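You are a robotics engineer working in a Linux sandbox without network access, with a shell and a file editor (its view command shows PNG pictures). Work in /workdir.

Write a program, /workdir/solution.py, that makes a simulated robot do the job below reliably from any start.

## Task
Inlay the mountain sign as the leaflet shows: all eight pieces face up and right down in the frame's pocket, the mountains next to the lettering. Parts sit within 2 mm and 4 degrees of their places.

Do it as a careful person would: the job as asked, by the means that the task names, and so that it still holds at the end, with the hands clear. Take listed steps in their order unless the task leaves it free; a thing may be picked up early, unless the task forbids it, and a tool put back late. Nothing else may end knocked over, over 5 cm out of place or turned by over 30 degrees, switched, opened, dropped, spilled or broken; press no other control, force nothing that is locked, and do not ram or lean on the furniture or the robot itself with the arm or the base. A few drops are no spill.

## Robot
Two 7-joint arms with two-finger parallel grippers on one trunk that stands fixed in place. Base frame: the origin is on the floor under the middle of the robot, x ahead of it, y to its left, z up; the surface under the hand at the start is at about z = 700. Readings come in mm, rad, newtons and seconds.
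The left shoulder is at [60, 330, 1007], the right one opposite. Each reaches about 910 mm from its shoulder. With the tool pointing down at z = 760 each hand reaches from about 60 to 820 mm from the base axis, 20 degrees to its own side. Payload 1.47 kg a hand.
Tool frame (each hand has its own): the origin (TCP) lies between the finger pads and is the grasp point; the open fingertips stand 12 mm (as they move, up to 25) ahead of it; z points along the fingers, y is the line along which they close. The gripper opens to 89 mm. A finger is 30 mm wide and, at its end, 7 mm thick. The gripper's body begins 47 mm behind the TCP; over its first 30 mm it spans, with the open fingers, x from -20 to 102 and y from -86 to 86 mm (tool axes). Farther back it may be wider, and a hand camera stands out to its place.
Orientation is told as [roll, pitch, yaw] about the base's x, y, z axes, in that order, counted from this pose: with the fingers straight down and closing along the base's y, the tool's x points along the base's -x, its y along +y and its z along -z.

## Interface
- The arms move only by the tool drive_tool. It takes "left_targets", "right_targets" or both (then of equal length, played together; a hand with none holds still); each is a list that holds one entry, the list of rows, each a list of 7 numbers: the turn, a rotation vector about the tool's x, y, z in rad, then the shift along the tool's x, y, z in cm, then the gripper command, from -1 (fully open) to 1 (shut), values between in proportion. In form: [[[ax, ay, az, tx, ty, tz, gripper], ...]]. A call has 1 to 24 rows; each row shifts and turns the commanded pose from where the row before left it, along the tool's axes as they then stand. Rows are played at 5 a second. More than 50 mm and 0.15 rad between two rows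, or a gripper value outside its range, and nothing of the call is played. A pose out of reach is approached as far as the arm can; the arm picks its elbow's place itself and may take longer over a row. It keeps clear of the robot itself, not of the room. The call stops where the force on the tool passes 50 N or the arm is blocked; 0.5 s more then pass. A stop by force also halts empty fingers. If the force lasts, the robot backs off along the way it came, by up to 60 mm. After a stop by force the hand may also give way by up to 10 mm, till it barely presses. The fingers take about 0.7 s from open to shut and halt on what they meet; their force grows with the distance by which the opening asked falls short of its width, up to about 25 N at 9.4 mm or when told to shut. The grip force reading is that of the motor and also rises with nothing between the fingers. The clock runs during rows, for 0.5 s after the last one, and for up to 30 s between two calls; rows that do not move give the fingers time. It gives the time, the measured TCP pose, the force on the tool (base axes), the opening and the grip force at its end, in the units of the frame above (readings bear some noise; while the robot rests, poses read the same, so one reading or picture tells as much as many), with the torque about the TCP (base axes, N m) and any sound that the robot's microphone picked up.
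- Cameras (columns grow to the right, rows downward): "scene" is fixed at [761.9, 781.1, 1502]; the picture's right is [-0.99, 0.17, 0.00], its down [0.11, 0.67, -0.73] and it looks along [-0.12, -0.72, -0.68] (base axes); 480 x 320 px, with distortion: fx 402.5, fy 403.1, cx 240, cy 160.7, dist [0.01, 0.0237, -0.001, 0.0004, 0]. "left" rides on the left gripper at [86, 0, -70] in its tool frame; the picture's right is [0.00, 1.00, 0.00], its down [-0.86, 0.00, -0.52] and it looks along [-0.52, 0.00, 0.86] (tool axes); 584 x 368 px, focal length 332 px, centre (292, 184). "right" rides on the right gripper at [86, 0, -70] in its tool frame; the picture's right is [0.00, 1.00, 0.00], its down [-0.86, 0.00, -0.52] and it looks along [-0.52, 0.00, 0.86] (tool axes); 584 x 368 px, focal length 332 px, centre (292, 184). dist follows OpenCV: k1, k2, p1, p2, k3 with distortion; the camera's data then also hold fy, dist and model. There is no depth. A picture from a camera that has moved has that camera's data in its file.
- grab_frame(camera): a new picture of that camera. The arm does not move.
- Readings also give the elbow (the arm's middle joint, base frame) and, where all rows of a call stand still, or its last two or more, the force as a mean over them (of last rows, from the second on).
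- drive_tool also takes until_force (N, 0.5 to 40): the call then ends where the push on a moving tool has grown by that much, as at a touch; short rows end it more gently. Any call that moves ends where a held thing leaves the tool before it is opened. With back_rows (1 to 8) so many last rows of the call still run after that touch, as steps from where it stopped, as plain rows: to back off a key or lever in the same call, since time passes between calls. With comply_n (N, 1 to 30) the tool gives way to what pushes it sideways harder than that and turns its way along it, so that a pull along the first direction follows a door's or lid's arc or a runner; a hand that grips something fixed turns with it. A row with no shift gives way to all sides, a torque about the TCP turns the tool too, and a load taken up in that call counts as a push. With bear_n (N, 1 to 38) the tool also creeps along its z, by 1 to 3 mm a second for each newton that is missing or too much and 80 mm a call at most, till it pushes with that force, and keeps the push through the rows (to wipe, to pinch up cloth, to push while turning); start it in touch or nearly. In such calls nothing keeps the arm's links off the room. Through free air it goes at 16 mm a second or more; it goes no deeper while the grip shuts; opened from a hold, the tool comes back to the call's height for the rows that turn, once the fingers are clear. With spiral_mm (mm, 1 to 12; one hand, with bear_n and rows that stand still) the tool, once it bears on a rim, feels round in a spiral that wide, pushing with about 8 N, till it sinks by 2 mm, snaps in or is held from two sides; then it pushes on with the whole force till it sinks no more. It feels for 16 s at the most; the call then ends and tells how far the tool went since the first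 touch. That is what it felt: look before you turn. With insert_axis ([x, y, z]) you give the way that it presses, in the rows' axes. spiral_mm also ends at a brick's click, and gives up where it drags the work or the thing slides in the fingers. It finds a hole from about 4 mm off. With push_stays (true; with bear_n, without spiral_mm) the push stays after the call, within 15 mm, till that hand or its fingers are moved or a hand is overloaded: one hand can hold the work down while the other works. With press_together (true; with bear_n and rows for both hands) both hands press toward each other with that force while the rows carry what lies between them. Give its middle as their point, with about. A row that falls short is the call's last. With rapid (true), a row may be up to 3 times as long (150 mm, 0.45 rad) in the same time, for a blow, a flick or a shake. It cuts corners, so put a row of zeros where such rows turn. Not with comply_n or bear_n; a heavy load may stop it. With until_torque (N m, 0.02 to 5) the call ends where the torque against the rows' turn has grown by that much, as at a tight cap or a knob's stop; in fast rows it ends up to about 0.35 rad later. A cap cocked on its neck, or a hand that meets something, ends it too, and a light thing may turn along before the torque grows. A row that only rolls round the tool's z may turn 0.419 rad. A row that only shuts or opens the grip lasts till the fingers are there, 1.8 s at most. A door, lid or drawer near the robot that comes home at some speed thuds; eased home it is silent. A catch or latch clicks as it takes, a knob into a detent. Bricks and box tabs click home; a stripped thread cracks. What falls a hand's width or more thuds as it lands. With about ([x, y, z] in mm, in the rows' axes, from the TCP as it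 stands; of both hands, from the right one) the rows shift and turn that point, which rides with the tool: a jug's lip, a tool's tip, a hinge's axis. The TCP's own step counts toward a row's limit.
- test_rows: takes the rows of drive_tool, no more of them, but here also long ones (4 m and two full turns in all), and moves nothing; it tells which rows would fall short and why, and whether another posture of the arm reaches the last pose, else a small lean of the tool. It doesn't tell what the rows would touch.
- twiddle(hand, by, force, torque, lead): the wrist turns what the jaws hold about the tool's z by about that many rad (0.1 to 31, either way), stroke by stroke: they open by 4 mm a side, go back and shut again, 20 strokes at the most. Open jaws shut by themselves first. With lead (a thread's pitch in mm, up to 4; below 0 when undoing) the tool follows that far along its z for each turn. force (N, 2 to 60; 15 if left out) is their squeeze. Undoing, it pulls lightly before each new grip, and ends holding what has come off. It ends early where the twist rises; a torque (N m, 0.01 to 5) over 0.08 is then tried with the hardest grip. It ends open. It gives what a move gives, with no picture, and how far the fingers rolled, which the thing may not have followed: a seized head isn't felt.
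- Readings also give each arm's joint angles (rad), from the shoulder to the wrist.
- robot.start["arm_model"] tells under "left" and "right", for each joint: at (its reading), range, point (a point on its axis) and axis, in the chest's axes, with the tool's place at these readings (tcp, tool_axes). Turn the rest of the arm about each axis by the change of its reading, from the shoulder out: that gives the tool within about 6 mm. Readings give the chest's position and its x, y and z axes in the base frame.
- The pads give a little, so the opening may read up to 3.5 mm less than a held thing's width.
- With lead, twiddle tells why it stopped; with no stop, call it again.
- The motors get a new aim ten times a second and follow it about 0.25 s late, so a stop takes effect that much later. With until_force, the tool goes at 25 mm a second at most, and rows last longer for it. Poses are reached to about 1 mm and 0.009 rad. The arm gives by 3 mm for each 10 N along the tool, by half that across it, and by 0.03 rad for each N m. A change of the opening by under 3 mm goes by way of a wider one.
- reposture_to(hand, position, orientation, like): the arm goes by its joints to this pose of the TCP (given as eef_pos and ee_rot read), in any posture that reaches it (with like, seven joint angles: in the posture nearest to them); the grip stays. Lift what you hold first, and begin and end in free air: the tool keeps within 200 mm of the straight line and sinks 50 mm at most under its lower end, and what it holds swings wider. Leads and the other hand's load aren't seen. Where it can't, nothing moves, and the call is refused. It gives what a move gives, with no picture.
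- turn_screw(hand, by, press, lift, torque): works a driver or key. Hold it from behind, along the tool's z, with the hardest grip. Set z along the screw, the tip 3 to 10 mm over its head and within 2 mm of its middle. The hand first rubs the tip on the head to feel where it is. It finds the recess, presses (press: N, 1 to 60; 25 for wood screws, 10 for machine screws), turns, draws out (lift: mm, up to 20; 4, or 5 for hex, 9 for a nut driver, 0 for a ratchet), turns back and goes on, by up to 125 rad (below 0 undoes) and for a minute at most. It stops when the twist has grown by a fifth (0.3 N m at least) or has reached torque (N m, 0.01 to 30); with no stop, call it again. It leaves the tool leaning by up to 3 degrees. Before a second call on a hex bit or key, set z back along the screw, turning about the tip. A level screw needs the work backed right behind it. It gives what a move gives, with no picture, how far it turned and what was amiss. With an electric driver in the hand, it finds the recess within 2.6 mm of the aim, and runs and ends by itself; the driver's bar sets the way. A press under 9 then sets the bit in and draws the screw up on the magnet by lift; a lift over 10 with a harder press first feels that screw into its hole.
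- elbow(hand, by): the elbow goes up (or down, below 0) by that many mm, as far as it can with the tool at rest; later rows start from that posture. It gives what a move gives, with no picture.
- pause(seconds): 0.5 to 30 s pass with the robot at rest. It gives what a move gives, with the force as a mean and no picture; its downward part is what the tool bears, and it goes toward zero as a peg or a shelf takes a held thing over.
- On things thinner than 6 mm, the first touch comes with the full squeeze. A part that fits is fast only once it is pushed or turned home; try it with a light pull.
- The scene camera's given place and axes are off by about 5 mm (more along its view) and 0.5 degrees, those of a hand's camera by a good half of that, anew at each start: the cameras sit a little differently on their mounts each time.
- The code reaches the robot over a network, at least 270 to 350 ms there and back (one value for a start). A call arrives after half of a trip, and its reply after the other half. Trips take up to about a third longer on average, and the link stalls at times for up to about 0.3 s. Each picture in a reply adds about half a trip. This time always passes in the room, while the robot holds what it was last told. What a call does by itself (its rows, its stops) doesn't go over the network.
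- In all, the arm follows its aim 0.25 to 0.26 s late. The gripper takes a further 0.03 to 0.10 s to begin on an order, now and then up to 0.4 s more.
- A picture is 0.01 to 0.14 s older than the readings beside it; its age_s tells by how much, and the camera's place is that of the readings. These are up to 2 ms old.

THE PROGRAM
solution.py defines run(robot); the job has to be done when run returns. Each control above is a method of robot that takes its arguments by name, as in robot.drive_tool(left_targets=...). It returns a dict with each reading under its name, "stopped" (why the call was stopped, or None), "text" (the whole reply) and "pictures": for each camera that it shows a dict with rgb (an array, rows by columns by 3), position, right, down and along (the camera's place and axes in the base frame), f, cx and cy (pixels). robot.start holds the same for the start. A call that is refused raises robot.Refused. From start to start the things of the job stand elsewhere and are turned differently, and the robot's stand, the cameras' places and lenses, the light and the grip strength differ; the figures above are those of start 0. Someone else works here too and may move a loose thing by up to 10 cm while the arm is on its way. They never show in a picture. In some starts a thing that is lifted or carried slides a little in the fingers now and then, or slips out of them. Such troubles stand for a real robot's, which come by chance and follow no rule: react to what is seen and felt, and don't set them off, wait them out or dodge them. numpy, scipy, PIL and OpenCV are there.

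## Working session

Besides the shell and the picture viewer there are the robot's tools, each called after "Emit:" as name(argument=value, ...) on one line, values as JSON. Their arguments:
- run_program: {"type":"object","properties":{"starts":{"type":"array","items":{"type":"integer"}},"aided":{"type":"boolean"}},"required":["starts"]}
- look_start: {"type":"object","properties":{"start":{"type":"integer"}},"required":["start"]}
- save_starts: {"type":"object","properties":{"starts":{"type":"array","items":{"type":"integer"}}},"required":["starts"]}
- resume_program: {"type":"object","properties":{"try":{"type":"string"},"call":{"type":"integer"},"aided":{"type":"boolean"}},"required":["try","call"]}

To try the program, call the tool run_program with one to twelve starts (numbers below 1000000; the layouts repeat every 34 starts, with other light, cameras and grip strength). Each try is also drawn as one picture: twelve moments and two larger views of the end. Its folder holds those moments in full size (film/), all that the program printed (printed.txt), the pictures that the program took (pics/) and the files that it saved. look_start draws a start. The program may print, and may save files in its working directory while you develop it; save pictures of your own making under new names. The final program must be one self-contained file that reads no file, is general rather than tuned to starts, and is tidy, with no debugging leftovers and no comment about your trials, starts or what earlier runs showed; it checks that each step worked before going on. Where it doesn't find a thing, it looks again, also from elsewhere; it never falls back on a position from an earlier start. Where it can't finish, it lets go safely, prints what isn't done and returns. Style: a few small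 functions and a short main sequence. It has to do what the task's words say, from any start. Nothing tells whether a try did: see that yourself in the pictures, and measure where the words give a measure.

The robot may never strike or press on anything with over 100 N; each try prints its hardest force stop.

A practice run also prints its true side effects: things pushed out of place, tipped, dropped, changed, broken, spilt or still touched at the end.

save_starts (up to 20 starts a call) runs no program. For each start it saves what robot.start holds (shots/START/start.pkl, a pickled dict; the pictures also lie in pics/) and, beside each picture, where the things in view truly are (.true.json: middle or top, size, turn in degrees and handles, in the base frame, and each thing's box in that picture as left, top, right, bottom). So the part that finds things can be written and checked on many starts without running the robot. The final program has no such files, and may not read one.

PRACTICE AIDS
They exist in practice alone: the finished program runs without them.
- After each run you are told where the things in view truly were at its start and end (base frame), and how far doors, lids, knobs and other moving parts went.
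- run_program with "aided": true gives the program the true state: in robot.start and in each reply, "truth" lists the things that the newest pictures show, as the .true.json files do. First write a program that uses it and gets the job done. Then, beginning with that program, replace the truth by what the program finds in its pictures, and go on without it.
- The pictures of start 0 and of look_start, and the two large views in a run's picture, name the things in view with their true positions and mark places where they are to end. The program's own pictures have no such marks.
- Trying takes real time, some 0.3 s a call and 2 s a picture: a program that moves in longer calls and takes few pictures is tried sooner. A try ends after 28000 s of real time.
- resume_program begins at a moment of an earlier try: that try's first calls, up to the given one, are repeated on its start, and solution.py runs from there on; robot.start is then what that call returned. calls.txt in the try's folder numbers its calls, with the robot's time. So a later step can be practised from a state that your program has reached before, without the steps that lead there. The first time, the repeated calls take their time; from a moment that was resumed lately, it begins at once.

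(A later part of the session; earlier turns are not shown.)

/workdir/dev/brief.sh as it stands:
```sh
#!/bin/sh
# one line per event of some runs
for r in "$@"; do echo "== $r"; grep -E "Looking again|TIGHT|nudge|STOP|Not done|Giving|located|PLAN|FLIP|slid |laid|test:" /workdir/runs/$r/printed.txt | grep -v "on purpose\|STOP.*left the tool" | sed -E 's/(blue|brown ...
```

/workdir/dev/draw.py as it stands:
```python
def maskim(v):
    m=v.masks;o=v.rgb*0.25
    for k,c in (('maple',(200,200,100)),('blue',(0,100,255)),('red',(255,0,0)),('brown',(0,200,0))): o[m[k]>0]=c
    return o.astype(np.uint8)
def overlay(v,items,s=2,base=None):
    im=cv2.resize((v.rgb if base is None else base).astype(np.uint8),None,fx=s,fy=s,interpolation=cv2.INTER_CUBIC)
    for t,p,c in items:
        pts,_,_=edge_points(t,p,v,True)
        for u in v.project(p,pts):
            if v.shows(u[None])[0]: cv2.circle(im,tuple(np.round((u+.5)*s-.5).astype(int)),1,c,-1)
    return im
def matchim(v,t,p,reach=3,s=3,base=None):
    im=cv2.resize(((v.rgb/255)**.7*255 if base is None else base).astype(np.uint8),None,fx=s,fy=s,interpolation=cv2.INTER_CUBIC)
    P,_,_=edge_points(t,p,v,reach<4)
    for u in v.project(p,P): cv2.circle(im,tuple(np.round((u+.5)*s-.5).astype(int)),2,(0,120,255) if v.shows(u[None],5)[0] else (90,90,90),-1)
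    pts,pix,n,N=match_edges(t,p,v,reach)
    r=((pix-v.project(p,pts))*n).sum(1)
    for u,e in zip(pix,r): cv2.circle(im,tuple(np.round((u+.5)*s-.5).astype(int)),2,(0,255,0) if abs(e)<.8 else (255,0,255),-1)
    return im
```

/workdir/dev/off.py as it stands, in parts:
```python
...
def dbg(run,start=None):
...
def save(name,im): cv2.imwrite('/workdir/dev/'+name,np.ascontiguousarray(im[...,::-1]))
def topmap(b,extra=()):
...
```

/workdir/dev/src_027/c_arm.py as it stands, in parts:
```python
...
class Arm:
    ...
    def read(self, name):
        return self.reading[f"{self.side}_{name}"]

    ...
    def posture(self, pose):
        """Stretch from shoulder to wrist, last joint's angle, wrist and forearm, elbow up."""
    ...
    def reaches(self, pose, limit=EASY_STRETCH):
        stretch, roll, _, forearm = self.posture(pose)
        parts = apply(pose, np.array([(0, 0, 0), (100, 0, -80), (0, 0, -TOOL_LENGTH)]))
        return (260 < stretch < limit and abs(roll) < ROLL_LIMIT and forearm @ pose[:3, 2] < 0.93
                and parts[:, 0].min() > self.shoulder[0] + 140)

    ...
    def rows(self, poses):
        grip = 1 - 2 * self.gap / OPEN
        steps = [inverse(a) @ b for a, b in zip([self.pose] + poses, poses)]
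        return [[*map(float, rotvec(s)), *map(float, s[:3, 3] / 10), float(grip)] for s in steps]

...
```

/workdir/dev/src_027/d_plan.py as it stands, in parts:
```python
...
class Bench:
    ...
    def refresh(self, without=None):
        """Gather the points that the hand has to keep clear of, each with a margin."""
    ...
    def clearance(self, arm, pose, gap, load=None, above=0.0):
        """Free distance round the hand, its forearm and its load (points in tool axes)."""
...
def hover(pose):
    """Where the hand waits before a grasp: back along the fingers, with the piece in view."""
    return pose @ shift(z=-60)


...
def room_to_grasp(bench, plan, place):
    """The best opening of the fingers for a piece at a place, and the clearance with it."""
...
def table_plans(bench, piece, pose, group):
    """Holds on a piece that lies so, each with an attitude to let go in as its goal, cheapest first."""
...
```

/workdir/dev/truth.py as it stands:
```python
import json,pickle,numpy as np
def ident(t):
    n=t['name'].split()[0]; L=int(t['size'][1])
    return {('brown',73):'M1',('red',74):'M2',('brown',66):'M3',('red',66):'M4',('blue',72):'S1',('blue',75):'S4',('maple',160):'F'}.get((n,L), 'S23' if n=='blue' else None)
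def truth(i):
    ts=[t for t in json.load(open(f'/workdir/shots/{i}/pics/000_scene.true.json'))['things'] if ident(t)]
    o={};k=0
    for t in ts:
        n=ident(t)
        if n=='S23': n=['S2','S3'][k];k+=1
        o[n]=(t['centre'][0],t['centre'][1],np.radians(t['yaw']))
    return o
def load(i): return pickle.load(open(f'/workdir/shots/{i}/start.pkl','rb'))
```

```bash
cd /workdir && sed -i 's/|FLIP|/|FLIP|LETGO|NUDGE|/' dev/brief.sh && dev/brief.sh 028_start35 028_start37 028_start38 028_start40 028_start41
```

```text
== 028_start35
[85 PLAN M1 right 0.20 39.70 57.70 slot|!!: the M2 has not been seen yet.|[121 loc M2 2.16 0.85 699.2 yaw -156.8 tilt -0.0,0.0>|[121 212s] NUDGE from <614.8 15.1 699.2 yaw -156.8 tilt -0.0,0.0>|[129 236s] nudge M2 [0. 0.]|[146 loc M2 2.68 0.76 699.2 yaw -156.7 tilt -0.0,-0.0>|[147 PLAN M2 right 0.40 39.70 57.70 slot|!!: the M2 slipped out of the fingers.|[174 loc M2 2.60 0.72 699.2 yaw -177.6 tilt 0.0,-0.0>|[174 PLAN M2 right 0.00 39.70 57.70 slot|[200 PLAN M3 right 0.00 39.70 57.70 slot|[212 414s] LETGO M3 [-2.66 -1.94]|[226 loc M3 2.63 0.84 727.2 yaw -146.1 tilt -33.3,-8.2>|[226 PLAN M3 right 0.83 58.68 76.68 table 699.2 tilt 0.0,0.0>|laid <0.4 -0.4 1.6|[242 PLAN M3 right 0.00 39.70 57.70 slot|!!: the M4 has not been seen yet.|[282 loc M4 1.69 0.61 699.3 yaw -145.8 tilt 0.0,-0.0>|[282 560s] NUDGE from <805.3 -181.5 699.3 yaw -145.8 tilt 0.0,-0.0>|[282 560s] nudge M4 [-27.72  11.48]|[299 loc M4 2.68 0.76 699.3 yaw -144.9 tilt -0.0,0.0>|[299 PLAN M4 right 1.78 48.70 66.70 table 699.3 tilt 0.0,0.0>|!!: the M4 is not where it was.|[316 loc M4 2.55 0.84 701.4 yaw -146.4 tilt 1.0,1.1>|[316 643s] nudge M4 [-27.72 -11.48]|!!: no room for the fingertips.|[325 loc M4 2.82 0.86 699.3 yaw -146.0 tilt -0.0,-0.0>|[325 671s] nudge M4 [-27.72 -11.48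]|!!: no room for the fingertips.|[334 loc M4 2.71 0.90 700.9 yaw -146.3 tilt 0.0,0.4>|[334 695s] nudge M4 [-27.72 -11.48]|!!: no room for the fingertips.|[343 loc M4 2.73 0.78 699.3 yaw -145.8 tilt -0.0,-0.0>|[343 717s] nudge M4 [-27.72 -11.48]|!!: no room for the fingertips.|[352 loc M4 2.66 0.90 700.4 yaw -145.9 tilt -0.1,0.4>|[352 740s] nudge M4 [-27.72 -11.48]|!!: no room for the fingertips.|[361 loc M4 2.87 0.90 699.3 yaw -145.9 tilt -0.0,-0.0>|[361 763s] nudge M4 [-27.72 -11.48]|!!: no room for the fingertips.|[370 loc M4 2.63 0.84 700.4 yaw -146.2 tilt 0.9,0.9>|[370 786s] nudge M4 [-27.72 -11.48]|!!: no room for the fingertips.|[379 loc M4 2.64 0.72 699.3 yaw -145.8 tilt -0.0,-0.0>|[379 810s] nudge M4 [-27.72 -11.48]|!!: no room for the fingertips.|Giving up: too many tries.|Not done: the M4 is not inlaid.|Not done: the S1 is not inlaid.|Not done: the S2 is not inlaid.|Not done: the S3 is not inlaid.|Not done: the S4 is not inlaid.|

== 028_start37
[87 PLAN M1 right 0.00 39.70 57.70 slot|[102 193s] LETGO M1 [2.03 2.92]|[117 loc M1 2.50 0.74 712.3 yaw -132.6 tilt 0.0,-0.0>|[120 242s] slid -0.10 0.07 [-0.30 -1.10 3.80]|!!: the M1 is not seen to be right home.|[133 loc M1 2.54 0.75 712.3 yaw -133.0 tilt -0.0,-0.0>|[136 PLAN M2 right 0.20 39.70 57.70 slot|[149 310s] LETGO M2 [-1.57 -4.24]|[163 loc M2 2.36 0.78 712.3 yaw -129.4 tilt 0.0,-0.0>|[166 356s] NUDGE from <503.4 -3.3 699.3 yaw -119.1 tilt 0.0,0.0>|[166 356s] nudge M3 [0. 0.]|[182 loc M3 2.92 1.00 699.3 yaw -119.2 tilt -0.0,-0.0>|[182 PLAN M3 right 0.00 39.70 57.70 slot|[208 444s] NUDGE from <792.1 1.0 699.3 yaw -156.3 tilt 0.0,0.0>|[219 464s] nudge M4 [-15.   0.]|!!: no room for the fingertips.|[228 loc M4 2.84 0.87 699.3 yaw -154.2 tilt 0.0,-0.0>|[229 PLAN M4 right 3.91 76.59 89.00 table 699.3 tilt 0.0,0.0>|laid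 <-0.9 -0.0 0.2|[245 PLAN M4 right 0.00 39.70 57.70 slot|[269 PLAN S1 right 0.35 39.70 57.70 slot|[292 621s] NUDGE from <692.8 153.1 699.3 yaw -132.4 tilt 0.0,-0.0>|[293 626s] nudge S2 [0. 0.]|[309 loc S2 3.00 0.86 699.3 yaw -131.8 tilt -0.0,-0.0>|[309 PLAN S2 left 0.01 39.70 57.70 table 699.3 tilt 0.0,0.0>|laid <0.6 0.0 0.1|[329 PLAN S2 right 0.40 39.70 57.70 slot|[358 PLAN S3 left 0.47 39.70 57.70 table 699.2 tilt 0.0,0.0>|laid <0.0 0.4 0.1|[375 PLAN S3 right 0.40 39.70 57.70 slot|[401 PLAN S4 right 0.05 39.70 57.70 slot|

== 028_start38
[84 128s] NUDGE from <452.3 -153.9 699.3 yaw -120.3 tilt -0.0,0.0>|[84 128s] nudge M1 [0. 0.]|[100 loc M1 2.85 0.91 699.3 yaw -120.9 tilt 0.0,-0.0>|[100 PLAN M1 right 0.19 39.70 57.70 slot|[114 219s] LETGO M1 [ 2.   -1.31]|[129 loc M1 2.64 0.68 712.3 yaw -152.5 tilt -0.0,-0.0>|[132 264s] NUDGE from <606.5 174.9 699.3 yaw -138.7 tilt -0.0,-0.0>|[143 286s] nudge M2 [0. 0.]|[159 loc M2 2.98 0.99 699.3 yaw -139.4 tilt -0.0,-0.0>|[159 PLAN M2 left 0.79 39.70 57.70 slot|[186 PLAN M3 left 0.39 39.70 57.70 slot|[200 409s] LETGO M3 [-1.26 -5.52]|[215 loc M3 2.51 0.79 715.2 yaw -152.7 tilt 2.7,-7.6>|[218 457s] NUDGE from <814.8 -31.9 699.2 yaw -134.9 tilt -0.0,-0.0>|[219 462s] nudge M4 [0. 0.]|!!: no room for the fingertips.|[228 loc M4 2.85 0.86 699.2 yaw -134.6 tilt 0.0,-0.0>|[228 PLAN M4 right 2.09 48.70 66.70 table 699.2 tilt 0.0,0.0>|!!: the fingers missed the M4.|[252 loc M4 2.80 0.87 699.2 yaw -135.2 tilt 0.0,-0.0>|[252 PLAN M4 right 2.73 49.63 67.63 table 699.2 tilt 0.0,0.0>|laid <-0.3 -0.3 0.3|[267 PLAN M4 right 0.00 39.70 57.70 slot|[278 598s] LETGO M4 [ 2.92 -0.81]|[292 loc M4 2.73 0.88 724.0 yaw -174.9 tilt -26.7,-29.2>|[292 PLAN M4 right 1.94 76.59 89.00 table 699.2 tilt 0.0,0.0>|laid <-0.5 1.0 0.5|[307 PLAN M4 right 0.00 39.70 57.70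 slot|[333 PLAN S1 right 0.40 39.70 57.70 slot|[360 778s] NUDGE from <691.4 235.3 699.3 yaw -129.6 tilt -0.0,-0.0>|[361 782s] nudge S2 [0. 0.]|[377 loc S2 2.93 0.81 699.2 yaw -129.2 tilt -0.0,-0.0>|[377 PLAN S2 left 0.01 39.70 57.70 table 699.2 tilt 0.0,0.0>|laid <-1.2 0.4 0.0|[396 PLAN S2 right 0.40 39.70 57.70 slot|[408 892s] LETGO S2 [ 3.84 -3.58]|[422 loc S2 2.68 0.88 727.5 yaw -155.7 tilt -17.6,-25.6>|[422 PLAN S2 right 1.35 39.70 57.70 table 699.2 tilt 0.0,0.0>|laid <-0.1 -0.7 1.0|[438 PLAN S2 right 0.00 39.70 57.70 slot|[465 PLAN S3 left 1.16 39.70 51.70 table 699.2 tilt 0.0,0.0>|!!: the fingers met something beside the S3.|[484 loc S3 3.12 1.00 699.2 yaw -130.3 tilt -0.0,0.0>|[484 PLAN S3 left 1.54 39.70 51.70 slot|[496 1085s] LETGO S3 [-0.35  5.25]|[511 loc S3 2.56 0.89 717.2 yaw -149.9 tilt -1.0,8.5>|[514 1127s] slid 5.30 5.08 [-2.00 0.40 5.90]|!!: the S3 is not seen to be right home.|[527 loc S3 2.41 0.78 717.5 yaw -150.8 tilt -0.3,5.8>|[528 PLAN S3 right 3.09 39.70 57.70 table 699.2 tilt 0.0,0.0>|laid <-0.8 1.4 -0.5|[540 PLAN S3 right 0.00 39.70 57.70 slot|[568 1247s] NUDGE from <544.7 31.1 699.2 yaw -132.7 tilt -0.0,0.0>|[569 1251s] nudge S4 [0. 0.]|[586 loc S4 2.88 0.76 699.3 yaw -132.1 tilt -0.0,-0.0>|[587 PLAN S4 right 0.40 39.70 57.70 slot|[599 1318s] LETGO S4 [-2.67  2.8 ]|[613 loc S4 2.44 0.67 717.6 yaw -150.9 tilt 2.3,7.4>|!!: the S4 is not seen to be right home.|[628 loc S4 2.45 0.70 717.6 yaw -150.1 tilt -0.8,7.5>|[628 PLAN S4 right 2.67 39.70 57.70 table 699.3 tilt 0.0,0.0>|laid <-0.4 -1.2 1.7|[642 PLAN S4 right 0.00 39.70 57.70 slot|

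== 028_start40
!!: the M1 has not been seen yet.|[98 loc M1 2.53 0.84 699.1 yaw -131.4 tilt 0.0,-0.0>|[98 PLAN M1 right 0.00 39.70 57.70 slot|[123 236s] NUDGE from <607.4 62.6 699.1 yaw -132.0 tilt -0.0,0.0>|[133 255s] nudge M2 [0. 0.]|[149 loc M2 2.70 0.75 699.1 yaw -132.5 tilt -0.0,-0.0>|[150 PLAN M2 right 0.40 39.70 57.70 slot|[174 347s] NUDGE from <481.2 -33.6 699.1 yaw -159.7 tilt 0.0,-0.0>|[174 347s] nudge M3 [-10.   0.]|[191 loc M3 2.83 0.86 699.2 yaw -159.4 tilt 0.0,0.0>|[191 PLAN M3 right 0.00 39.70 57.70 slot|[206 418s] LETGO M3 [-1.73  1.68]|[220 loc M3 2.63 0.86 723.7 yaw -128.7 tilt -37.9,-0.4>|[220 PLAN M3 right 1.19 65.61 83.61 table 699.2 tilt 0.0,0.0>|!!: the M3 sits badly in the fingers.|laid <0.9 0.5 1.2|[246 loc M3 2.85 0.91 699.2 yaw -99.0 tilt -0.0,-0.0>|[246 PLAN M3 right 0.00 39.70 57.70 slot|[274 PLAN M4 right 2.55 48.70 66.70 table 699.3 tilt 0.0,0.0>|laid <-1.0 -0.8 -0.1|[292 PLAN M4 right 0.00 39.70 57.70 slot|[306 644s] LETGO M4 [ 0.43 -4.42]|[320 loc M4 2.30 0.86 718.6 yaw -127.9 tilt 0.0,-8.3>|[323 684s] slid 7.03 0.37 [0.40 -0.40 -1.30]|!!: the M4 is not seen to be right home.|[336 loc M4 2.40 0.64 712.3 yaw -126.9 tilt 0.0,-0.0>|[339 PLAN S1 right 0.20 39.70 57.70 slot|[352 750s] LETGO S1 [-0.08 -2.28]|[367 loc S1 2.58 0.84 714.0 yaw -129.3 tilt 2.7,-2.9>|[370 793s] NUDGE from <665.7 154.4 699.2 yaw -120.5 tilt -0.0,-0.0>|[371 797s] nudge S2 [0. 0.]|[387 loc S2 2.85 0.78 699.3 yaw -121.0 tilt -0.0,-0.0>|[387 PLAN S2 left 0.01 39.70 57.70 table 699.3 tilt 0.0,0.0>|laid <0.0 0.5 0.0|[404 PLAN S2 right 0.40 39.70 57.70 slot|[416 902s] LETGO S2 [3.38 1.29]|[431 loc S2 2.62 0.86 718.9 yaw -129.2 tilt 5.2,5.6>|[434 944s] slid 7.83 7.73 [-0.80 -0.40 3.80]|!!: the S2 is not seen to be right home.|[447 loc S2 2.42 0.77 719.0 yaw -129.2 tilt 4.4,1.8>|[447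 PLAN S2 right 4.40 39.70 57.70 table 699.3 tilt 0.0,0.0>|!!: the fingers missed the S2.|[467 loc S2 2.53 0.81 718.3 yaw -128.8 tilt -1.3,5.9>|[467 PLAN S2 right 2.56 39.70 57.70 table 699.3 tilt 0.0,0.0>|laid <-0.5 -0.3 1.5|[480 PLAN S2 right 0.00 39.70 57.70 slot|[505 PLAN S3 left 0.65 39.70 57.70 table 699.4 tilt 0.0,0.0>|laid <0.3 0.9 0.0|[522 PLAN S3 right 0.40 39.70 57.70 slot|!!: the S3 slipped out of the fingers.|[544 loc S3 3.05 0.94 699.4 yaw -137.0 tilt 0.0,0.0>|[544 PLAN S3 right 0.00 39.70 57.70 slot|[558 1211s] LETGO S3 [-3.41  3.73]|[572 loc S3 2.53 0.87 717.9 yaw -129.0 tilt 0.2,9.9>|[575 1248s] slid 8.02 7.43 [0.00 -0.60 3.70]|!!: the S3 is not seen to be right home.|[588 loc S3 2.40 0.71 718.8 yaw -130.3 tilt 3.9,5.5>|[588 PLAN S3 right 3.74 39.70 57.70 table 699.4 tilt 0.0,0.0>|laid <-0.1 0.6 2.3|[603 PLAN S3 right 0.00 39.70 57.70 slot|[626 PLAN S4 right 0.00 39.70 57.70 slot|[638 1373s] LETGO S4 [ 4.41 -1.55]|[653 loc S4 2.62 0.86 717.5 yaw -127.8 tilt 12.3,0.2>|[656 1413s] slid 5.51 4.58 [-1.80 0.20 4.80]|!!: the S4 is not seen to be right home.|[669 loc S4 2.59 0.87 716.6 yaw -128.0 tilt 11.8,0.1>|[669 1432s] nudge S4 [-3.54  3.54]|[685 loc S4 2.55 0.81 716.7 yaw -128.0 tilt 11.1,0.5>|[685 1471s] nudge S4 [0. 5.]|[701 loc S4 2.57 0.83 717.1 yaw -128.1 tilt 11.0,-0.0>|[701 1510s] nudge S4 [0. 5.]|[717 loc S4 2.56 0.82 718.0 yaw -128.1 tilt 11.9,0.8>|[717 1549s] nudge S4 [0. 5.]|[733 loc S4 2.59 0.87 716.7 yaw -128.0 tilt 11.5,0.4>|[733 1588s] nudge S4 [0. 5.]|[749 loc S4 2.63 0.87 716.9 yaw -128.1 tilt 11.0,0.3>|!!: the S4 cannot be brought to a handy place.|[761 loc S4 2.62 0.92 717.2 yaw -128.2 tilt 11.3,0.4>|[761 1651s] nudge S4 [0. 5.]|[777 loc S4 2.56 0.84 717.2 yaw -128.2 tilt 11.6,0.1>|[777 1690s] nudge S4 [0. 0.]|[793 loc S4 2.59 0.88 717.0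 yaw -128.2 tilt 11.7,0.1>|[793 1727s] nudge S4 [5. 0.]|[809 loc S4 2.50 0.81 717.5 yaw -128.4 tilt 8.5,0.3>|[809 1763s] nudge S4 [-4.62  1.91]|[825 loc S4 2.64 0.74 712.4 yaw -128.4 tilt 0.0,0.0>|

== 028_start41
!!: the M1 has not been seen yet.|[97 loc M1 2.58 0.85 699.4 yaw -129.5 tilt -0.0,-0.0>|[97 166s] NUDGE from <540.9 -227.6 699.4 yaw -129.5 tilt -0.0,-0.0>|[97 166s] nudge M1 [-7.65 18.48]|[113 loc M1 2.60 0.77 699.4 yaw -129.9 tilt 0.0,0.0>|[113 PLAN M1 right 0.00 39.70 57.70 slot|[128 253s] LETGO M1 [-2.98 -1.77]|[142 loc M1 2.70 0.73 712.4 yaw -123.1 tilt -0.0,-0.0>|[145 298s] slid -0.00 -0.05 [1.30 -1.90 4.40]|!!: the M1 is not seen to be right home.|[159 loc M1 2.62 0.66 712.4 yaw -122.7 tilt -0.0,-0.0>|[173 PLAN M2 left 0.90 39.70 57.70 slot|[187 387s] LETGO M2 [-3.54 -0.84]|[201 loc M2 2.65 0.86 726.5 yaw -146.5 tilt -30.8,-11.8>|[201 PLAN M2 left 1.21 39.70 57.70 table 699.4 tilt 0.0,0.0>|laid <0.1 -1.7 0.2|[216 PLAN M2 left 0.20 39.70 57.70 slot|[244 PLAN M3 left 0.20 39.70 57.70 slot|[268 550s] NUDGE from <771.7 37.2 699.4 yaw -122.2 tilt -0.0,0.0>|[268 550s] nudge M4 [ -5.74 -13.86]|[283 loc M4 2.72 0.79 699.5 yaw -122.3 tilt -0.0,0.0>|[283 PLAN M4 left 1.60 39.70 57.70 table 699.5 tilt 0.0,0.0>|laid <-0.5 0.3 0.1|[301 PLAN M4 left 0.13 39.70 57.70 slot|[315 649s] LETGO M4 [-1.13 -2.81]|[330 loc M4 2.59 0.94 717.9 yaw -124.1 tilt 0.1,-6.8>|[333 692s] slid 6.65 -0.29 [-0.60 -0.20 3.20]|!!: the M4 is not seen to be right home.|[346 loc M4 2.41 0.70 712.5 yaw -124.7 tilt 0.0,-0.0>|[349 731s] NUDGE from <394.4 -67.3 699.5 yaw -135.7 tilt 0.0,-0.0>|[351 737s] nudge S1 [0. 0.]|[367 loc S1 2.86 0.82 699.5 yaw -136.1 tilt -0.0,0.0>|[367 PLAN S1 right 0.47 39.70 57.70 slot|!!: the S1 slipped out of the fingers.|[391 loc S1 2.68 0.92 736.7 yaw -126.6 tilt -1.4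,-0.3>|[391 PLAN S1 right 0.47 39.70 57.70 slot|[420 PLAN S2 left 0.75 47.98 65.98 table 699.5 tilt 0.0,0.0>|!!: the fingers missed the S2.|[446 loc S2 2.96 0.84 699.5 yaw -126.8 tilt -0.0,-0.0>|[446 PLAN S2 left 1.48 39.70 57.70 slot|[459 968s] LETGO S2 [-4.94 -2.4 ]|[473 loc S2 2.63 0.93 728.3 yaw -121.8 tilt -30.6,-17.7>|[474 PLAN S2 right 1.88 39.70 51.70 table 699.5 tilt 0.0,0.0>|laid <0.4 0.5 0.6|[489 PLAN S2 right 0.00 39.70 57.70 slot|[518 PLAN S3 left 0.47 39.70 57.70 table 699.5 tilt 0.0,0.0>|laid <-0.8 -1.3 0.4|[536 PLAN S3 right 0.40 39.70 57.70 slot|[561 PLAN S4 right 0.05 39.70 57.70 slot|[573 1206s] LETGO S4 [2.06 0.72]|[588 loc S4 2.57 0.80 716.9 yaw -123.0 tilt 10.6,-0.4>|!!: the S4 is not seen to be right home.|[603 loc S4 2.56 0.84 716.4 yaw -123.1 tilt 11.4,-0.1>|[603 1262s] nudge S4 [0. 0.]|[619 loc S4 2.54 0.76 716.7 yaw -123.3 tilt 10.7,-0.0>|[619 1300s] nudge S4 [0. 0.]|[635 loc S4 2.43 0.73 716.9 yaw -123.3 tilt 10.6,0.0>|[635 1337s] nudge S4 [0. 0.]|[651 loc S4 2.58 0.82 716.7 yaw -123.7 tilt 11.0,-0.0>|[651 1373s] nudge S4 [0. 0.]|[667 loc S4 2.54 0.77 716.9 yaw -123.8 tilt 11.3,0.2>|[667 1411s] nudge S4 [0. 0.]|[683 loc S4 2.57 0.83 716.8 yaw -123.8 tilt 10.7,-0.1>|!!: the S4 cannot be brought to a handy place.|[695 loc S4 2.52 0.76 716.7 yaw -123.8 tilt 12.3,0.6>|[695 1475s] nudge S4 [0. 0.]|[711 loc S4 2.65 0.93 716.7 yaw -124.0 tilt 11.2,-0.0>|[711 1514s] nudge S4 [-1.91  4.62]|[727 loc S4 2.54 0.78 716.9 yaw -124.2 tilt 12.3,0.3>|[727 1553s] nudge S4 [0. 5.]|[743 loc S4 2.57 0.86 717.1 yaw -124.3 tilt 11.3,-0.1>|[743 1592s] nudge S4 [-1.91  4.62]|[759 loc S4 2.56 0.86 717.3 yaw -124.1 tilt 12.1,0.1>|[759 1630s] nudge S4 [0. 5.]|[775 loc S4 2.41 0.76 717.1 yaw -124.1 tilt 10.0,0.2>|!!: the S4 cannot be brought to a handy place.|[787 loc S4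 2.48 0.80 716.8 yaw -124.1 tilt 8.2,0.4>|[787 1690s] nudge S4 [-1.91  4.62]|[803 loc S4 2.47 0.77 716.8 yaw -124.0 tilt 6.4,0.7>|[803 1726s] nudge S4 [-1.91  4.62]|[819 loc S4 2.50 0.83 716.8 yaw -124.1 tilt 8.5,0.3>|[819 1764s] nudge S4 [-1.91  4.62]|[835 loc S4 2.59 0.88 712.1 yaw -124.2 tilt 3.7,1.9>|
```

```bash
cd /workdir && grep -n "mountain piece 4\|Looking\|test:" runs/028_start35/printed.txt | grep -v rank | sed -n 1,30p | cut -c1-220; cat dev/t22.py
```

```text
39:Looking again: the red mountain piece 2 has not been seen yet.
86:Looking again: the red mountain piece 2 slipped out of the fingers.
127:Looking again: let go on purpose.
164:Looking again: the red mountain piece 4 has not been seen yet.
172:[282 560s] located red mountain piece 4 1.69 0.61 <805.3 -181.5 699.3 yaw -145.8 tilt 0.0,-0.0> <-235.5 78.1 -13.0 yaw -5.0 tilt -0.0,0.0>
176:[282 560s] nudge red mountain piece 4 [-27.72  11.48]
188:[299 604s] located red mountain piece 4 2.68 0.76 <776.4 -170.3 699.3 yaw -144.9 tilt -0.0,0.0> <-219.9 51.7 -13.0 yaw -3.9 tilt -0.0,0.0>
190:[299 604s] PLAN red mountain piece 4 right 1.78 48.70 66.70 <1.4 -9.1 37.8 az 138.0 z -0.25,0.23> <655.7 -16.7 699.3 yaw -141.0 tilt 0.0,0.0>
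192:[304 625s]   track red mountain piece 4 [0.04 0.04] <2.0 -1.7 -0.0 yaw -0.1 tilt 0.0,-0.0>
193:Looking again: the red mountain piece 4 is not where it was.
202:[316 643s] located red mountain piece 4 2.55 0.84 <847.8 -195.3 701.4 yaw -146.4 tilt 1.0,1.1> <-259.9 115.3 -10.9 yaw -5.5 tilt 1.0,1.1>
205:[316 643s] nudge red mountain piece 4 [-27.72 -11.48]
206:Looking again: no room for the fingertips.
215:[325 671s] located red mountain piece 4 2.82 0.86 <848.9 -195.9 699.3 yaw -146.0 tilt -0.0,-0.0> <-260.1 116.7 -13.0 yaw -5.1 tilt -0.0,0.0>
217:[325 671s] nudge red mountain piece 4 [-27.72 -11.48]
218:Looking again: no room for the fingertips.
227:[334 695s] located red mountain piece 4 2.71 0.90 <848.8 -195.5 700.9 yaw -146.3 tilt 0.0,0.4> <-260.3 116.3 -11.4 yaw -5.4 tilt 0.0,0.4>
229:[334 695s] nudge red mountain piece 4 [-27.72 -11.48]
230:Looking again: no room for the fingertips.
239:[343 717s] located red mountain piece 4 2.73 0.78 <849.1 -195.9 699.3 yaw -145.8 tilt -0.0,-0.0> <-260.4 116.6 -13.0 yaw -4.9 tilt -0.0,0.0>
241:[343 717s] nudge red mountain piece 4 [-27.72 -11.48]
242:Looking again: no room for the fingertips.
251:[352 740s] located red mountain piece 4 2.66 0.90 <848.4 -195.7 700.4 yaw -145.9 tilt -0.1,0.4> <-260.3 116.1 -11.8 yaw -5.1 tilt -0.1,0.4>
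253:[352 740s] nudge red mountain piece 4 [-27.72 -11.48]
254:Looking again: no room for the fingertips.
263:[361 763s] located red mountain piece 4 2.87 0.90 <848.9 -195.8 699.3 yaw -145.9 tilt -0.0,-0.0> <-260.2 116.6 -13.0 yaw -5.0 tilt -0.0,0.0>
265:[361 763s] nudge red mountain piece 4 [-27.72 -11.48]
266:Looking again: no room for the fingertips.
275:[370 786s] located red mountain piece 4 2.63 0.84 <848.4 -195.8 700.4 yaw -146.2 tilt 0.9,0.9> <-259.9 116.1 -11.9 yaw -5.3 tilt 0.9,0.9>
277:[370 786s] nudge red mountain piece 4 [-27.72 -11.48]
exec(open('/workdir/dev/world.py').read())
# dry run of the planner for turned-over pieces
def lean(p): return round(np.degrees(np.arctan2(p[2,0],-p[2,2])))
def choose(b,piece):
    skipped=0
    for p in itertools.chain(direct_plans(b,piece)[:6],fetch_plans(b,piece)):
        arm=p.arm; take=piece.pose@p.grasp
        leave=(b.frame.pose@piece.slot if p.goal is None else p.goal)@p.grasp
        arrive=overhead(arm,leave) if p.goal is None else lifted(leave)
        s=shift(*b.frame.pose[:2,3],800)@tool(-.6)
        come,t1=route(b,arm,s,arm.posture(s)[1],hover(take),p.gap)
        carry,t2=route(b,arm,lifted(take),arm.posture(take)[1],arrive,p.width,apply(inverse(p.grasp),piece.shell))
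        if t1 or t2: skipped+=1; continue
        return p,take,leave,carry,skipped
    return None,None,None,None,skipped
for seed in range(int(sys.argv[1]),int(sys.argv[2])):
    rng=np.random.default_rng(seed); i=seed%24
    b=world(i); k=rng.integers(8); piece=b.pieces[k]
    for p in b.pieces[:k]: p.inlaid=True
    b.refresh(without=piece)
    groups=attitudes(piece,turn(x=np.pi)); q=1+(rng.random()<.6); att=groups[q][rng.integers(len(groups[q]))]
    home=piece.pose[:2,3]
    for _ in range(999):
        spot=home+(b.frame.pose[:2,3]-home)*rng.random()+rng.normal(size=2)*25
        pose=shift(*spot,700)@turn(z=rng.random()*7)@att
        if b.tree.query(apply(pose,piece.shell))[0].min()>3 and b.relief.depth(apply(pose,piece.shell)).max()<1 and astray(b,spot)<20: break
    piece.pose=pose; out=[f'{seed} L{i} {NAMES[k]} q{q} at {spot.round()} gap {b.tree.query(apply(pose,piece.shell))[0].min():.0f}']
    for rep in range(6):
        t=time.time(); plan,take,leave,carry,skipped=choose(b,piece)
        if plan is None:
            step=way_out(b,piece); out.append(f'NONE nudge {step.round()} {time.time()-t:.0f}s'); piece.pose=shift(*step)@piece.pose; continue
        b.active=plan.arm
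        out.append(f"{plan.arm.side[0].upper()} w{plan.width:.0f} l{lean(take)}>{lean(leave)} c{plan.cost:.1f} z{max(q[2,3] for q in carry):.0f} "+('slot' if plan.goal is None else f'{np.degrees(slant(plan.goal)):.0f}deg')+(f' skip{skipped}' if skipped else '')+f' {time.time()-t:.0f}s')
        if plan.goal is None: break
        piece.pose=plan.goal
        if slant(plan.goal)<1:
            ax=unit(np.cross(plan.goal[:3,2],[0,0,1]))*slant(plan.goal); r=turn(*ax)@plan.goal
            piece.pose=shift(*plan.goal[:2,3],700)@turn(z=heading(r))
    print(' | '.join(out),flush=True)
```

View /workdir/runs/028_start35/film.png

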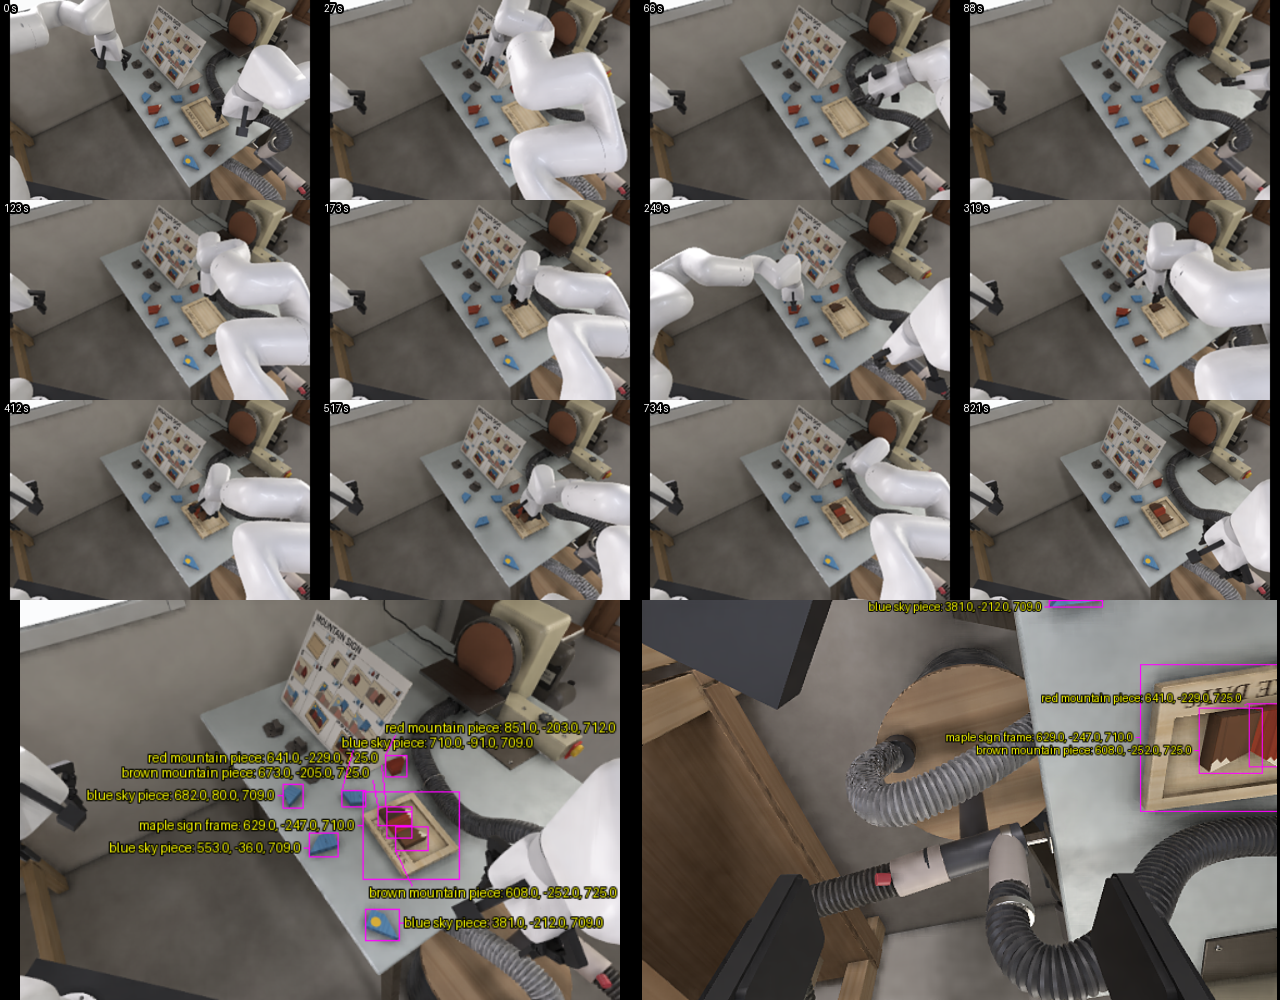

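```bash
cd /workdir && cat > dev/t23.py <<'E'
exec(open('/workdir/dev/off.py').read())
b,V,d=dbg('028_start35')
piece=b.pieces[3]
for p in b.pieces[:3]: p.inlaid=True
b.active=b.arms[1]
b.refresh(without=piece)
import collections
C=collections.Counter(); rows=[]
for plan in table_plans(b,piece,piece.pose,[np.eye(4)]):
    if plan.arm.side!='right': continue
    pose=piece.pose@plan.grasp
    s,r,_,f=plan.arm.posture(pose)
    ok=plan.arm.reaches(pose,plan.limit) and plan.arm.reaches(hover(pose),plan.limit)
    C[ok]+=1
    if s<660:
        rows.append((s,r,f@pose[:3,2],plan.width,np.degrees(np.arctan2(-pose[1,0],-pose[0,0])),np.degrees(np.arccos(-pose[2,2])),plan.arm.posture(hover(pose))[0],ok,room_to_grasp(b,plan,piece.pose)[0],b.clearance(plan.arm,pose,plan.width+12),plan.cost))
print(C)
for r in sorted(rows)[:50]: print(np.array(r,float))
b.refresh()
save('x.png',topmap(b))
E
python3 dev/t23.py
```

```text
Counter({np.False_: 605, np.True_: 41})
[587.55   1.07   0.96  48.7  172.18  50.   546.96   0.     -inf  -5.06   2.47]
[587.9    1.3    0.95  49.13 169.17  50.   547.94   0.     -inf  -6.06   3.64]
[590.24   1.68   0.94  49.13 169.17  55.   550.54   0.     -inf  -4.93   4.02]
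[590.78   1.53   0.95  48.7  172.18  55.   552.91   0.     -inf  -2.75   2.85]
[591.13   1.07   0.96  49.13 169.17  45.   549.55   0.     -inf  -7.46   3.3 ]
[591.37   0.87   0.97  48.7  172.18  45.   547.56   0.     -inf  -5.08   2.12]
[594.02   2.06   0.92  49.13 169.17  60.   550.51   1.    -1.66  -3.53   4.42]
[596.83   1.8    0.9   49.63 161.67  55.   557.3    1.   -12.67 -10.8    3.52]
[597.2    2.03   0.93  48.7  172.18  60.   554.     0.     -inf  -1.96   3.25]
[597.28   2.04   0.87  49.63 161.67  60.   555.99   1.   -11.52  -8.6    3.92]
[597.71   1.56   0.92  49.63 161.67  50.   559.15   1.   -15.14 -12.18   3.14]
[598.73   0.99   0.96  49.13 169.17  40.   558.69   0.     -inf -10.19   3.12]
[599.81   0.85   0.97  48.7  172.18  40.   557.77   0.     -inf -11.79   1.95]
[601.31   1.37   0.93  49.63 161.67  45.   563.6    1.   -16.46 -13.82   2.79]
[605.27   2.01   0.81  49.27 154.17  60.   568.22   1.   -18.71 -15.71   4.37]
[ 605.29   -1.03    0.95   64.95 -153.33   55.    567.74    0.      -inf  -16.91    4.36]
[605.95   1.85   0.84  49.27 154.17  55.   569.91   1.   -18.18 -16.79   3.98]
[ 607.21   -0.76    0.97   64.95 -153.33   50.    562.71    0.      -inf  -12.5     3.97]
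[607.25   1.22   0.92  49.63 161.67  40.   571.54   1.   -16.82 -15.41   2.62]
[607.45  -2.27   0.94  49.13 -10.83  35.   571.46   0.     -inf -17.09   2.95]
[607.45   0.87   0.94  49.13 169.17  35.   571.46   0.     -inf -17.09   2.95]
[607.89   1.68   0.86  49.27 154.17  50.   572.99   1.   -21.29 -18.95   3.6 ]
[609.11  -2.38   0.95  48.7   -7.82  35.   571.9    0.     -inf -18.8    1.77]
[609.11   0.76   0.95  48.7  172.18  35.   571.9    0.     -inf -18.8    1.77]
[ 610.25   -1.63    0.94   64.95 -153.33   60.    572.18    0.      -inf  -18.54    4.75]
[611.48   1.52   0.87  49.27 154.17  45.   577.99   1.   -19.1  -17.71   3.25]
[ 613.15   -0.8     0.97   64.95 -153.33   45.    567.25    0.      -inf  -10.17    3.63]
[ 613.8    -1.49    0.93   65.51 -145.83   55.    574.11    1.    -13.83  -14.18    3.39]
[614.66  -2.08   0.89  49.63 -18.33  35.   582.03   1.   -20.14 -18.74   2.44]
[614.66   1.06   0.89  49.63 161.67  35.   582.03   1.   -20.14 -18.74   2.44]
[ 614.86   -1.79    0.91   65.51 -145.83   60.    574.24    1.    -18.89  -18.73    3.79]
[ 615.93   -1.27    0.94   65.51 -145.83   50.    575.21    0.      -inf  -11.32    3.01]
[616.63   1.36   0.86  49.27 154.17  40.   585.13   1.   -19.41 -17.89   3.08]
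[617.25  -2.42   0.89  49.13 -10.83  30.   585.55   1.   -22.22 -21.27   2.77]
[617.25   0.72   0.89  49.13 169.17  30.   585.55   1.   -22.22 -21.27   2.77]
[619.32  -2.52   0.9   48.7   -7.82  30.   586.67   1.   -20.41 -19.04   1.6 ]
[619.32   0.62   0.9   48.7  172.18  30.   586.67   1.   -20.41 -19.04   1.6 ]
[ 621.2    -1.15    0.94   65.51 -145.83   45.    580.72    0.      -inf   -8.23    2.67]
[ 621.47   -0.79    0.96   64.95 -153.33   40.    579.2     0.      -inf   -6.58    3.45]
[623.33  -1.94   0.83  49.27 -25.83  35.   594.43   1.   -21.43 -19.26   2.9 ]
[623.33   1.2    0.83  49.27 154.17  35.   594.43   1.   -21.43 -19.26   2.9 ]
[623.77  -2.24   0.85  49.63 -18.33  30.   594.81   1.   -19.3  -17.08   2.27]
[623.77   0.9    0.85  49.63 161.67  30.   594.81   1.   -19.3  -17.08   2.27]
[ 627.9    -1.02    0.92   65.51 -145.83   40.    590.12    0.      -inf   -6.71    2.49]
[629.34  -2.55   0.81  49.13 -10.83  25.   602.45   1.   -21.16 -19.86   2.6 ]
[629.34   0.59   0.81  49.13 169.17  25.   602.45   1.   -21.16 -19.86   2.6 ]
[ 630.     -0.66    0.92   64.95 -153.33   35.    592.65    0.      -inf   -4.65    3.28]
[630.     2.48   0.92  64.95  26.67  35.   592.65   0.     -inf  -4.65   3.28]
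[631.75  -2.09   0.78  49.27 -25.83  30.   606.02   1.   -20.07 -19.23   2.73]
[631.75   1.05   0.78  49.27 154.17  30.   606.02   1.   -20.07 -19.23   2.73]
```

View /workdir/dev/x.png

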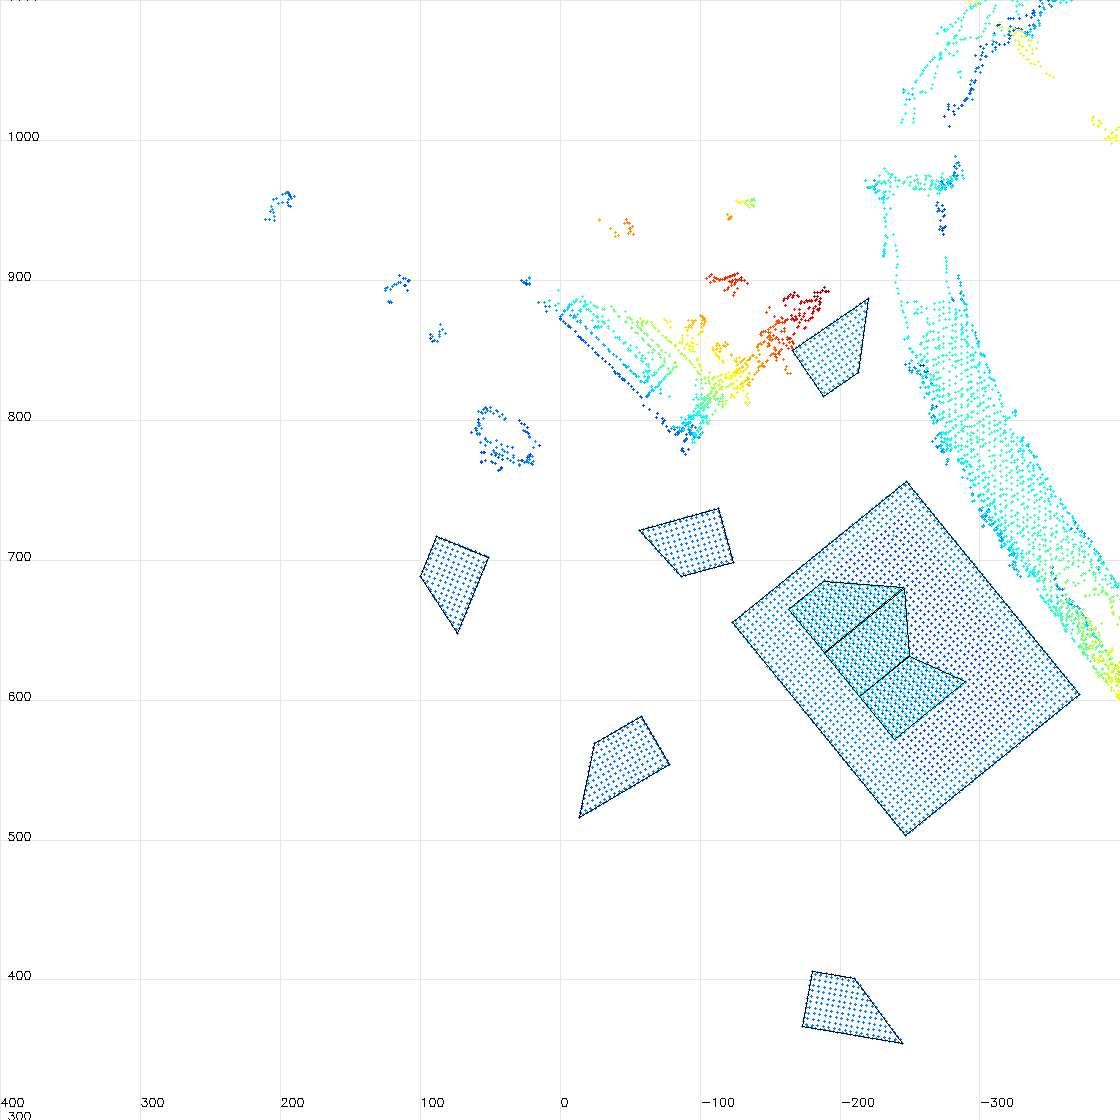

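```bash
cd /workdir && grep -n "^\[\(58[89]\|59[0-9]\|60[0-9]\) " runs/028_start41/printed.txt | grep -v rank | cut -c1-200; sed -n 588,610p runs/028_start41/calls.txt | cut -c1-200; grep -n "^\[\(65[3-9]\|66[0-9]\|67[0-5]\) " runs/028_start40/printed.txt | grep -v rank | cut -c1-200; ls dev/*.py | tr '\n' ' '
```

```text
416:[588 1230s] located blue sky piece 4 2.57 0.80 <620.2 -156.5 716.9 yaw -123.0 tilt 10.6,-0.4> <3.9 0.3 4.4 yaw 1.2 tilt 10.6,-0.4>
417:[590 1243s] touched 1.08 [-0.20 -0.30 0.70] stopped in row 11 (right hand): the force on the tool changed by as mu
419:[593 1248s]   at right <537.0 -29.4 951.8 az -29.9 z -0.00,0.00> stretch 524 roll -2.06/-2.01
420:[594 1248s] frame [0.77 0.00] <630.2 -83.6 699.5 yaw -124.2 tilt 0.0,-0.0>
421:[596 1254s]   at right <632.1 -135.0 891.9 az -119.8 z 0.10,0.17> stretch 508 roll -0.87/-0.90
422:[599 1258s]   at right <563.0 -97.7 873.0 az -45.1 z 0.11,-0.11> stretch 478 roll -1.76/-1.73
427:[603 1262s] located blue sky piece 4 2.56 0.84 <620.0 -156.8 716.4 yaw -123.1 tilt 11.4,-0.1> <4.1 0.1 3.9 yaw 1.1 tilt 11.4,-0.1>
428:[603 1262s] nudge blue sky piece 4 [0. 0.]
429:[605 1279s] touched -0.19 [0.60 1.00 0.50] stopped in row 12 (right hand): the force on the tool changed by as mu
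430:[609 1286s]   at right <524.1 -54.9 949.5 az -15.0 z 0.00,-0.00> stretch 501 roll -2.34/-2.30
588 1229.8 s grab_frame
589 1240.0 s drive_tool
590 1243.0 s drive_tool
591 1245.2 s drive_tool
592 1245.6 s test_rows
593 1248.5 s drive_tool
594 1248.8 s grab_frame
595 1249.8 s test_rows
596 1253.9 s drive_tool
597 1254.3 s grab_frame
598 1254.8 s test_rows
599 1258.4 s drive_tool
600 1258.7 s grab_frame
601 1259.3 s test_rows
602 1261.7 s drive_tool
603 1262.1 s grab_frame
604 1276.0 s drive_tool
605 1279.3 s drive_tool
606 1280.9 s drive_tool
607 1283.1 s drive_tool
608 1283.5 s test_rows
609 1286.3 s drive_tool
610 1286.7 s grab_frame
453:[653 1396s] located blue sky piece 4 2.62 0.86 <605.9 -216.1 717.5 yaw -127.8 tilt 12.3,0.2> <7.2 -1.5 5.0 yaw 0.6 tilt 12.3,0.2>
454:[655 1410s] touched 0.89 [-0.30 0.40 0.80] stopped in row 12 (right hand): the force on the tool changed by as mu
455:[656 1413s] slid 5.51 4.58 [-1.80 0.20 4.80]
457:[659 1418s]   at right <524.4 -85.0 959.2 az -30.4 z 0.00,-0.01> stretch 492 roll -2.12/-2.06
458:[660 1418s] frame [0.78 0.78 0.00] <624.8 -142.8 699.4 yaw -128.5 tilt 0.0,0.0>
459:[662 1424s]   at right <618.0 -191.6 903.0 az -119.9 z 0.10,0.17> stretch 485 roll -0.98/-0.94
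460:[665 1429s]   at right <542.3 -153.2 883.0 az -45.1 z 0.10,-0.11> stretch 441 roll -1.84/-1.78
465:[669 1432s] located blue sky piece 4 2.59 0.87 <608.4 -215.4 716.6 yaw -128.0 tilt 11.8,0.1> <4.9 -0.2 4.2 yaw 0.5 tilt 11.8,0.1>
466:[669 1432s] nudge blue sky piece 4 [-3.54  3.54]
467:[671 1450s] touched -0.45 [0.30 0.90 0.20] stopped in row 12 (right hand): the force on the tool changed by as mu
468:[675 1458s]   at right <524.7 -86.0 959.0 az -30.0 z -0.00,-0.00> stretch 492 roll -2.13/-2.09
dev/clouds.py dev/col.py dev/draw.py dev/ed.py dev/lib0.py dev/logpatch.py dev/main_q.py dev/main_survey.py dev/main_x1.py dev/main_x2.py dev/main_x3.py dev/main_xdrop.py dev/main_xflip.py dev/main_xnudge.py dev/main_xpick.py dev/meas.py dev/mont.py dev/off.py dev/sol_016.py dev/t10.py dev/t11.py dev/t12.py dev/t13.py dev/t14.py dev/t15.py dev/t2.py dev/t20.py dev/t21.py dev/t22.py dev/t23.py dev/t3.py dev/t4.py dev/t5.py dev/t6.py dev/t7.py dev/t8.py dev/t9.py dev/t_vis.py dev/tab.py dev/truth.py dev/world.py 
```

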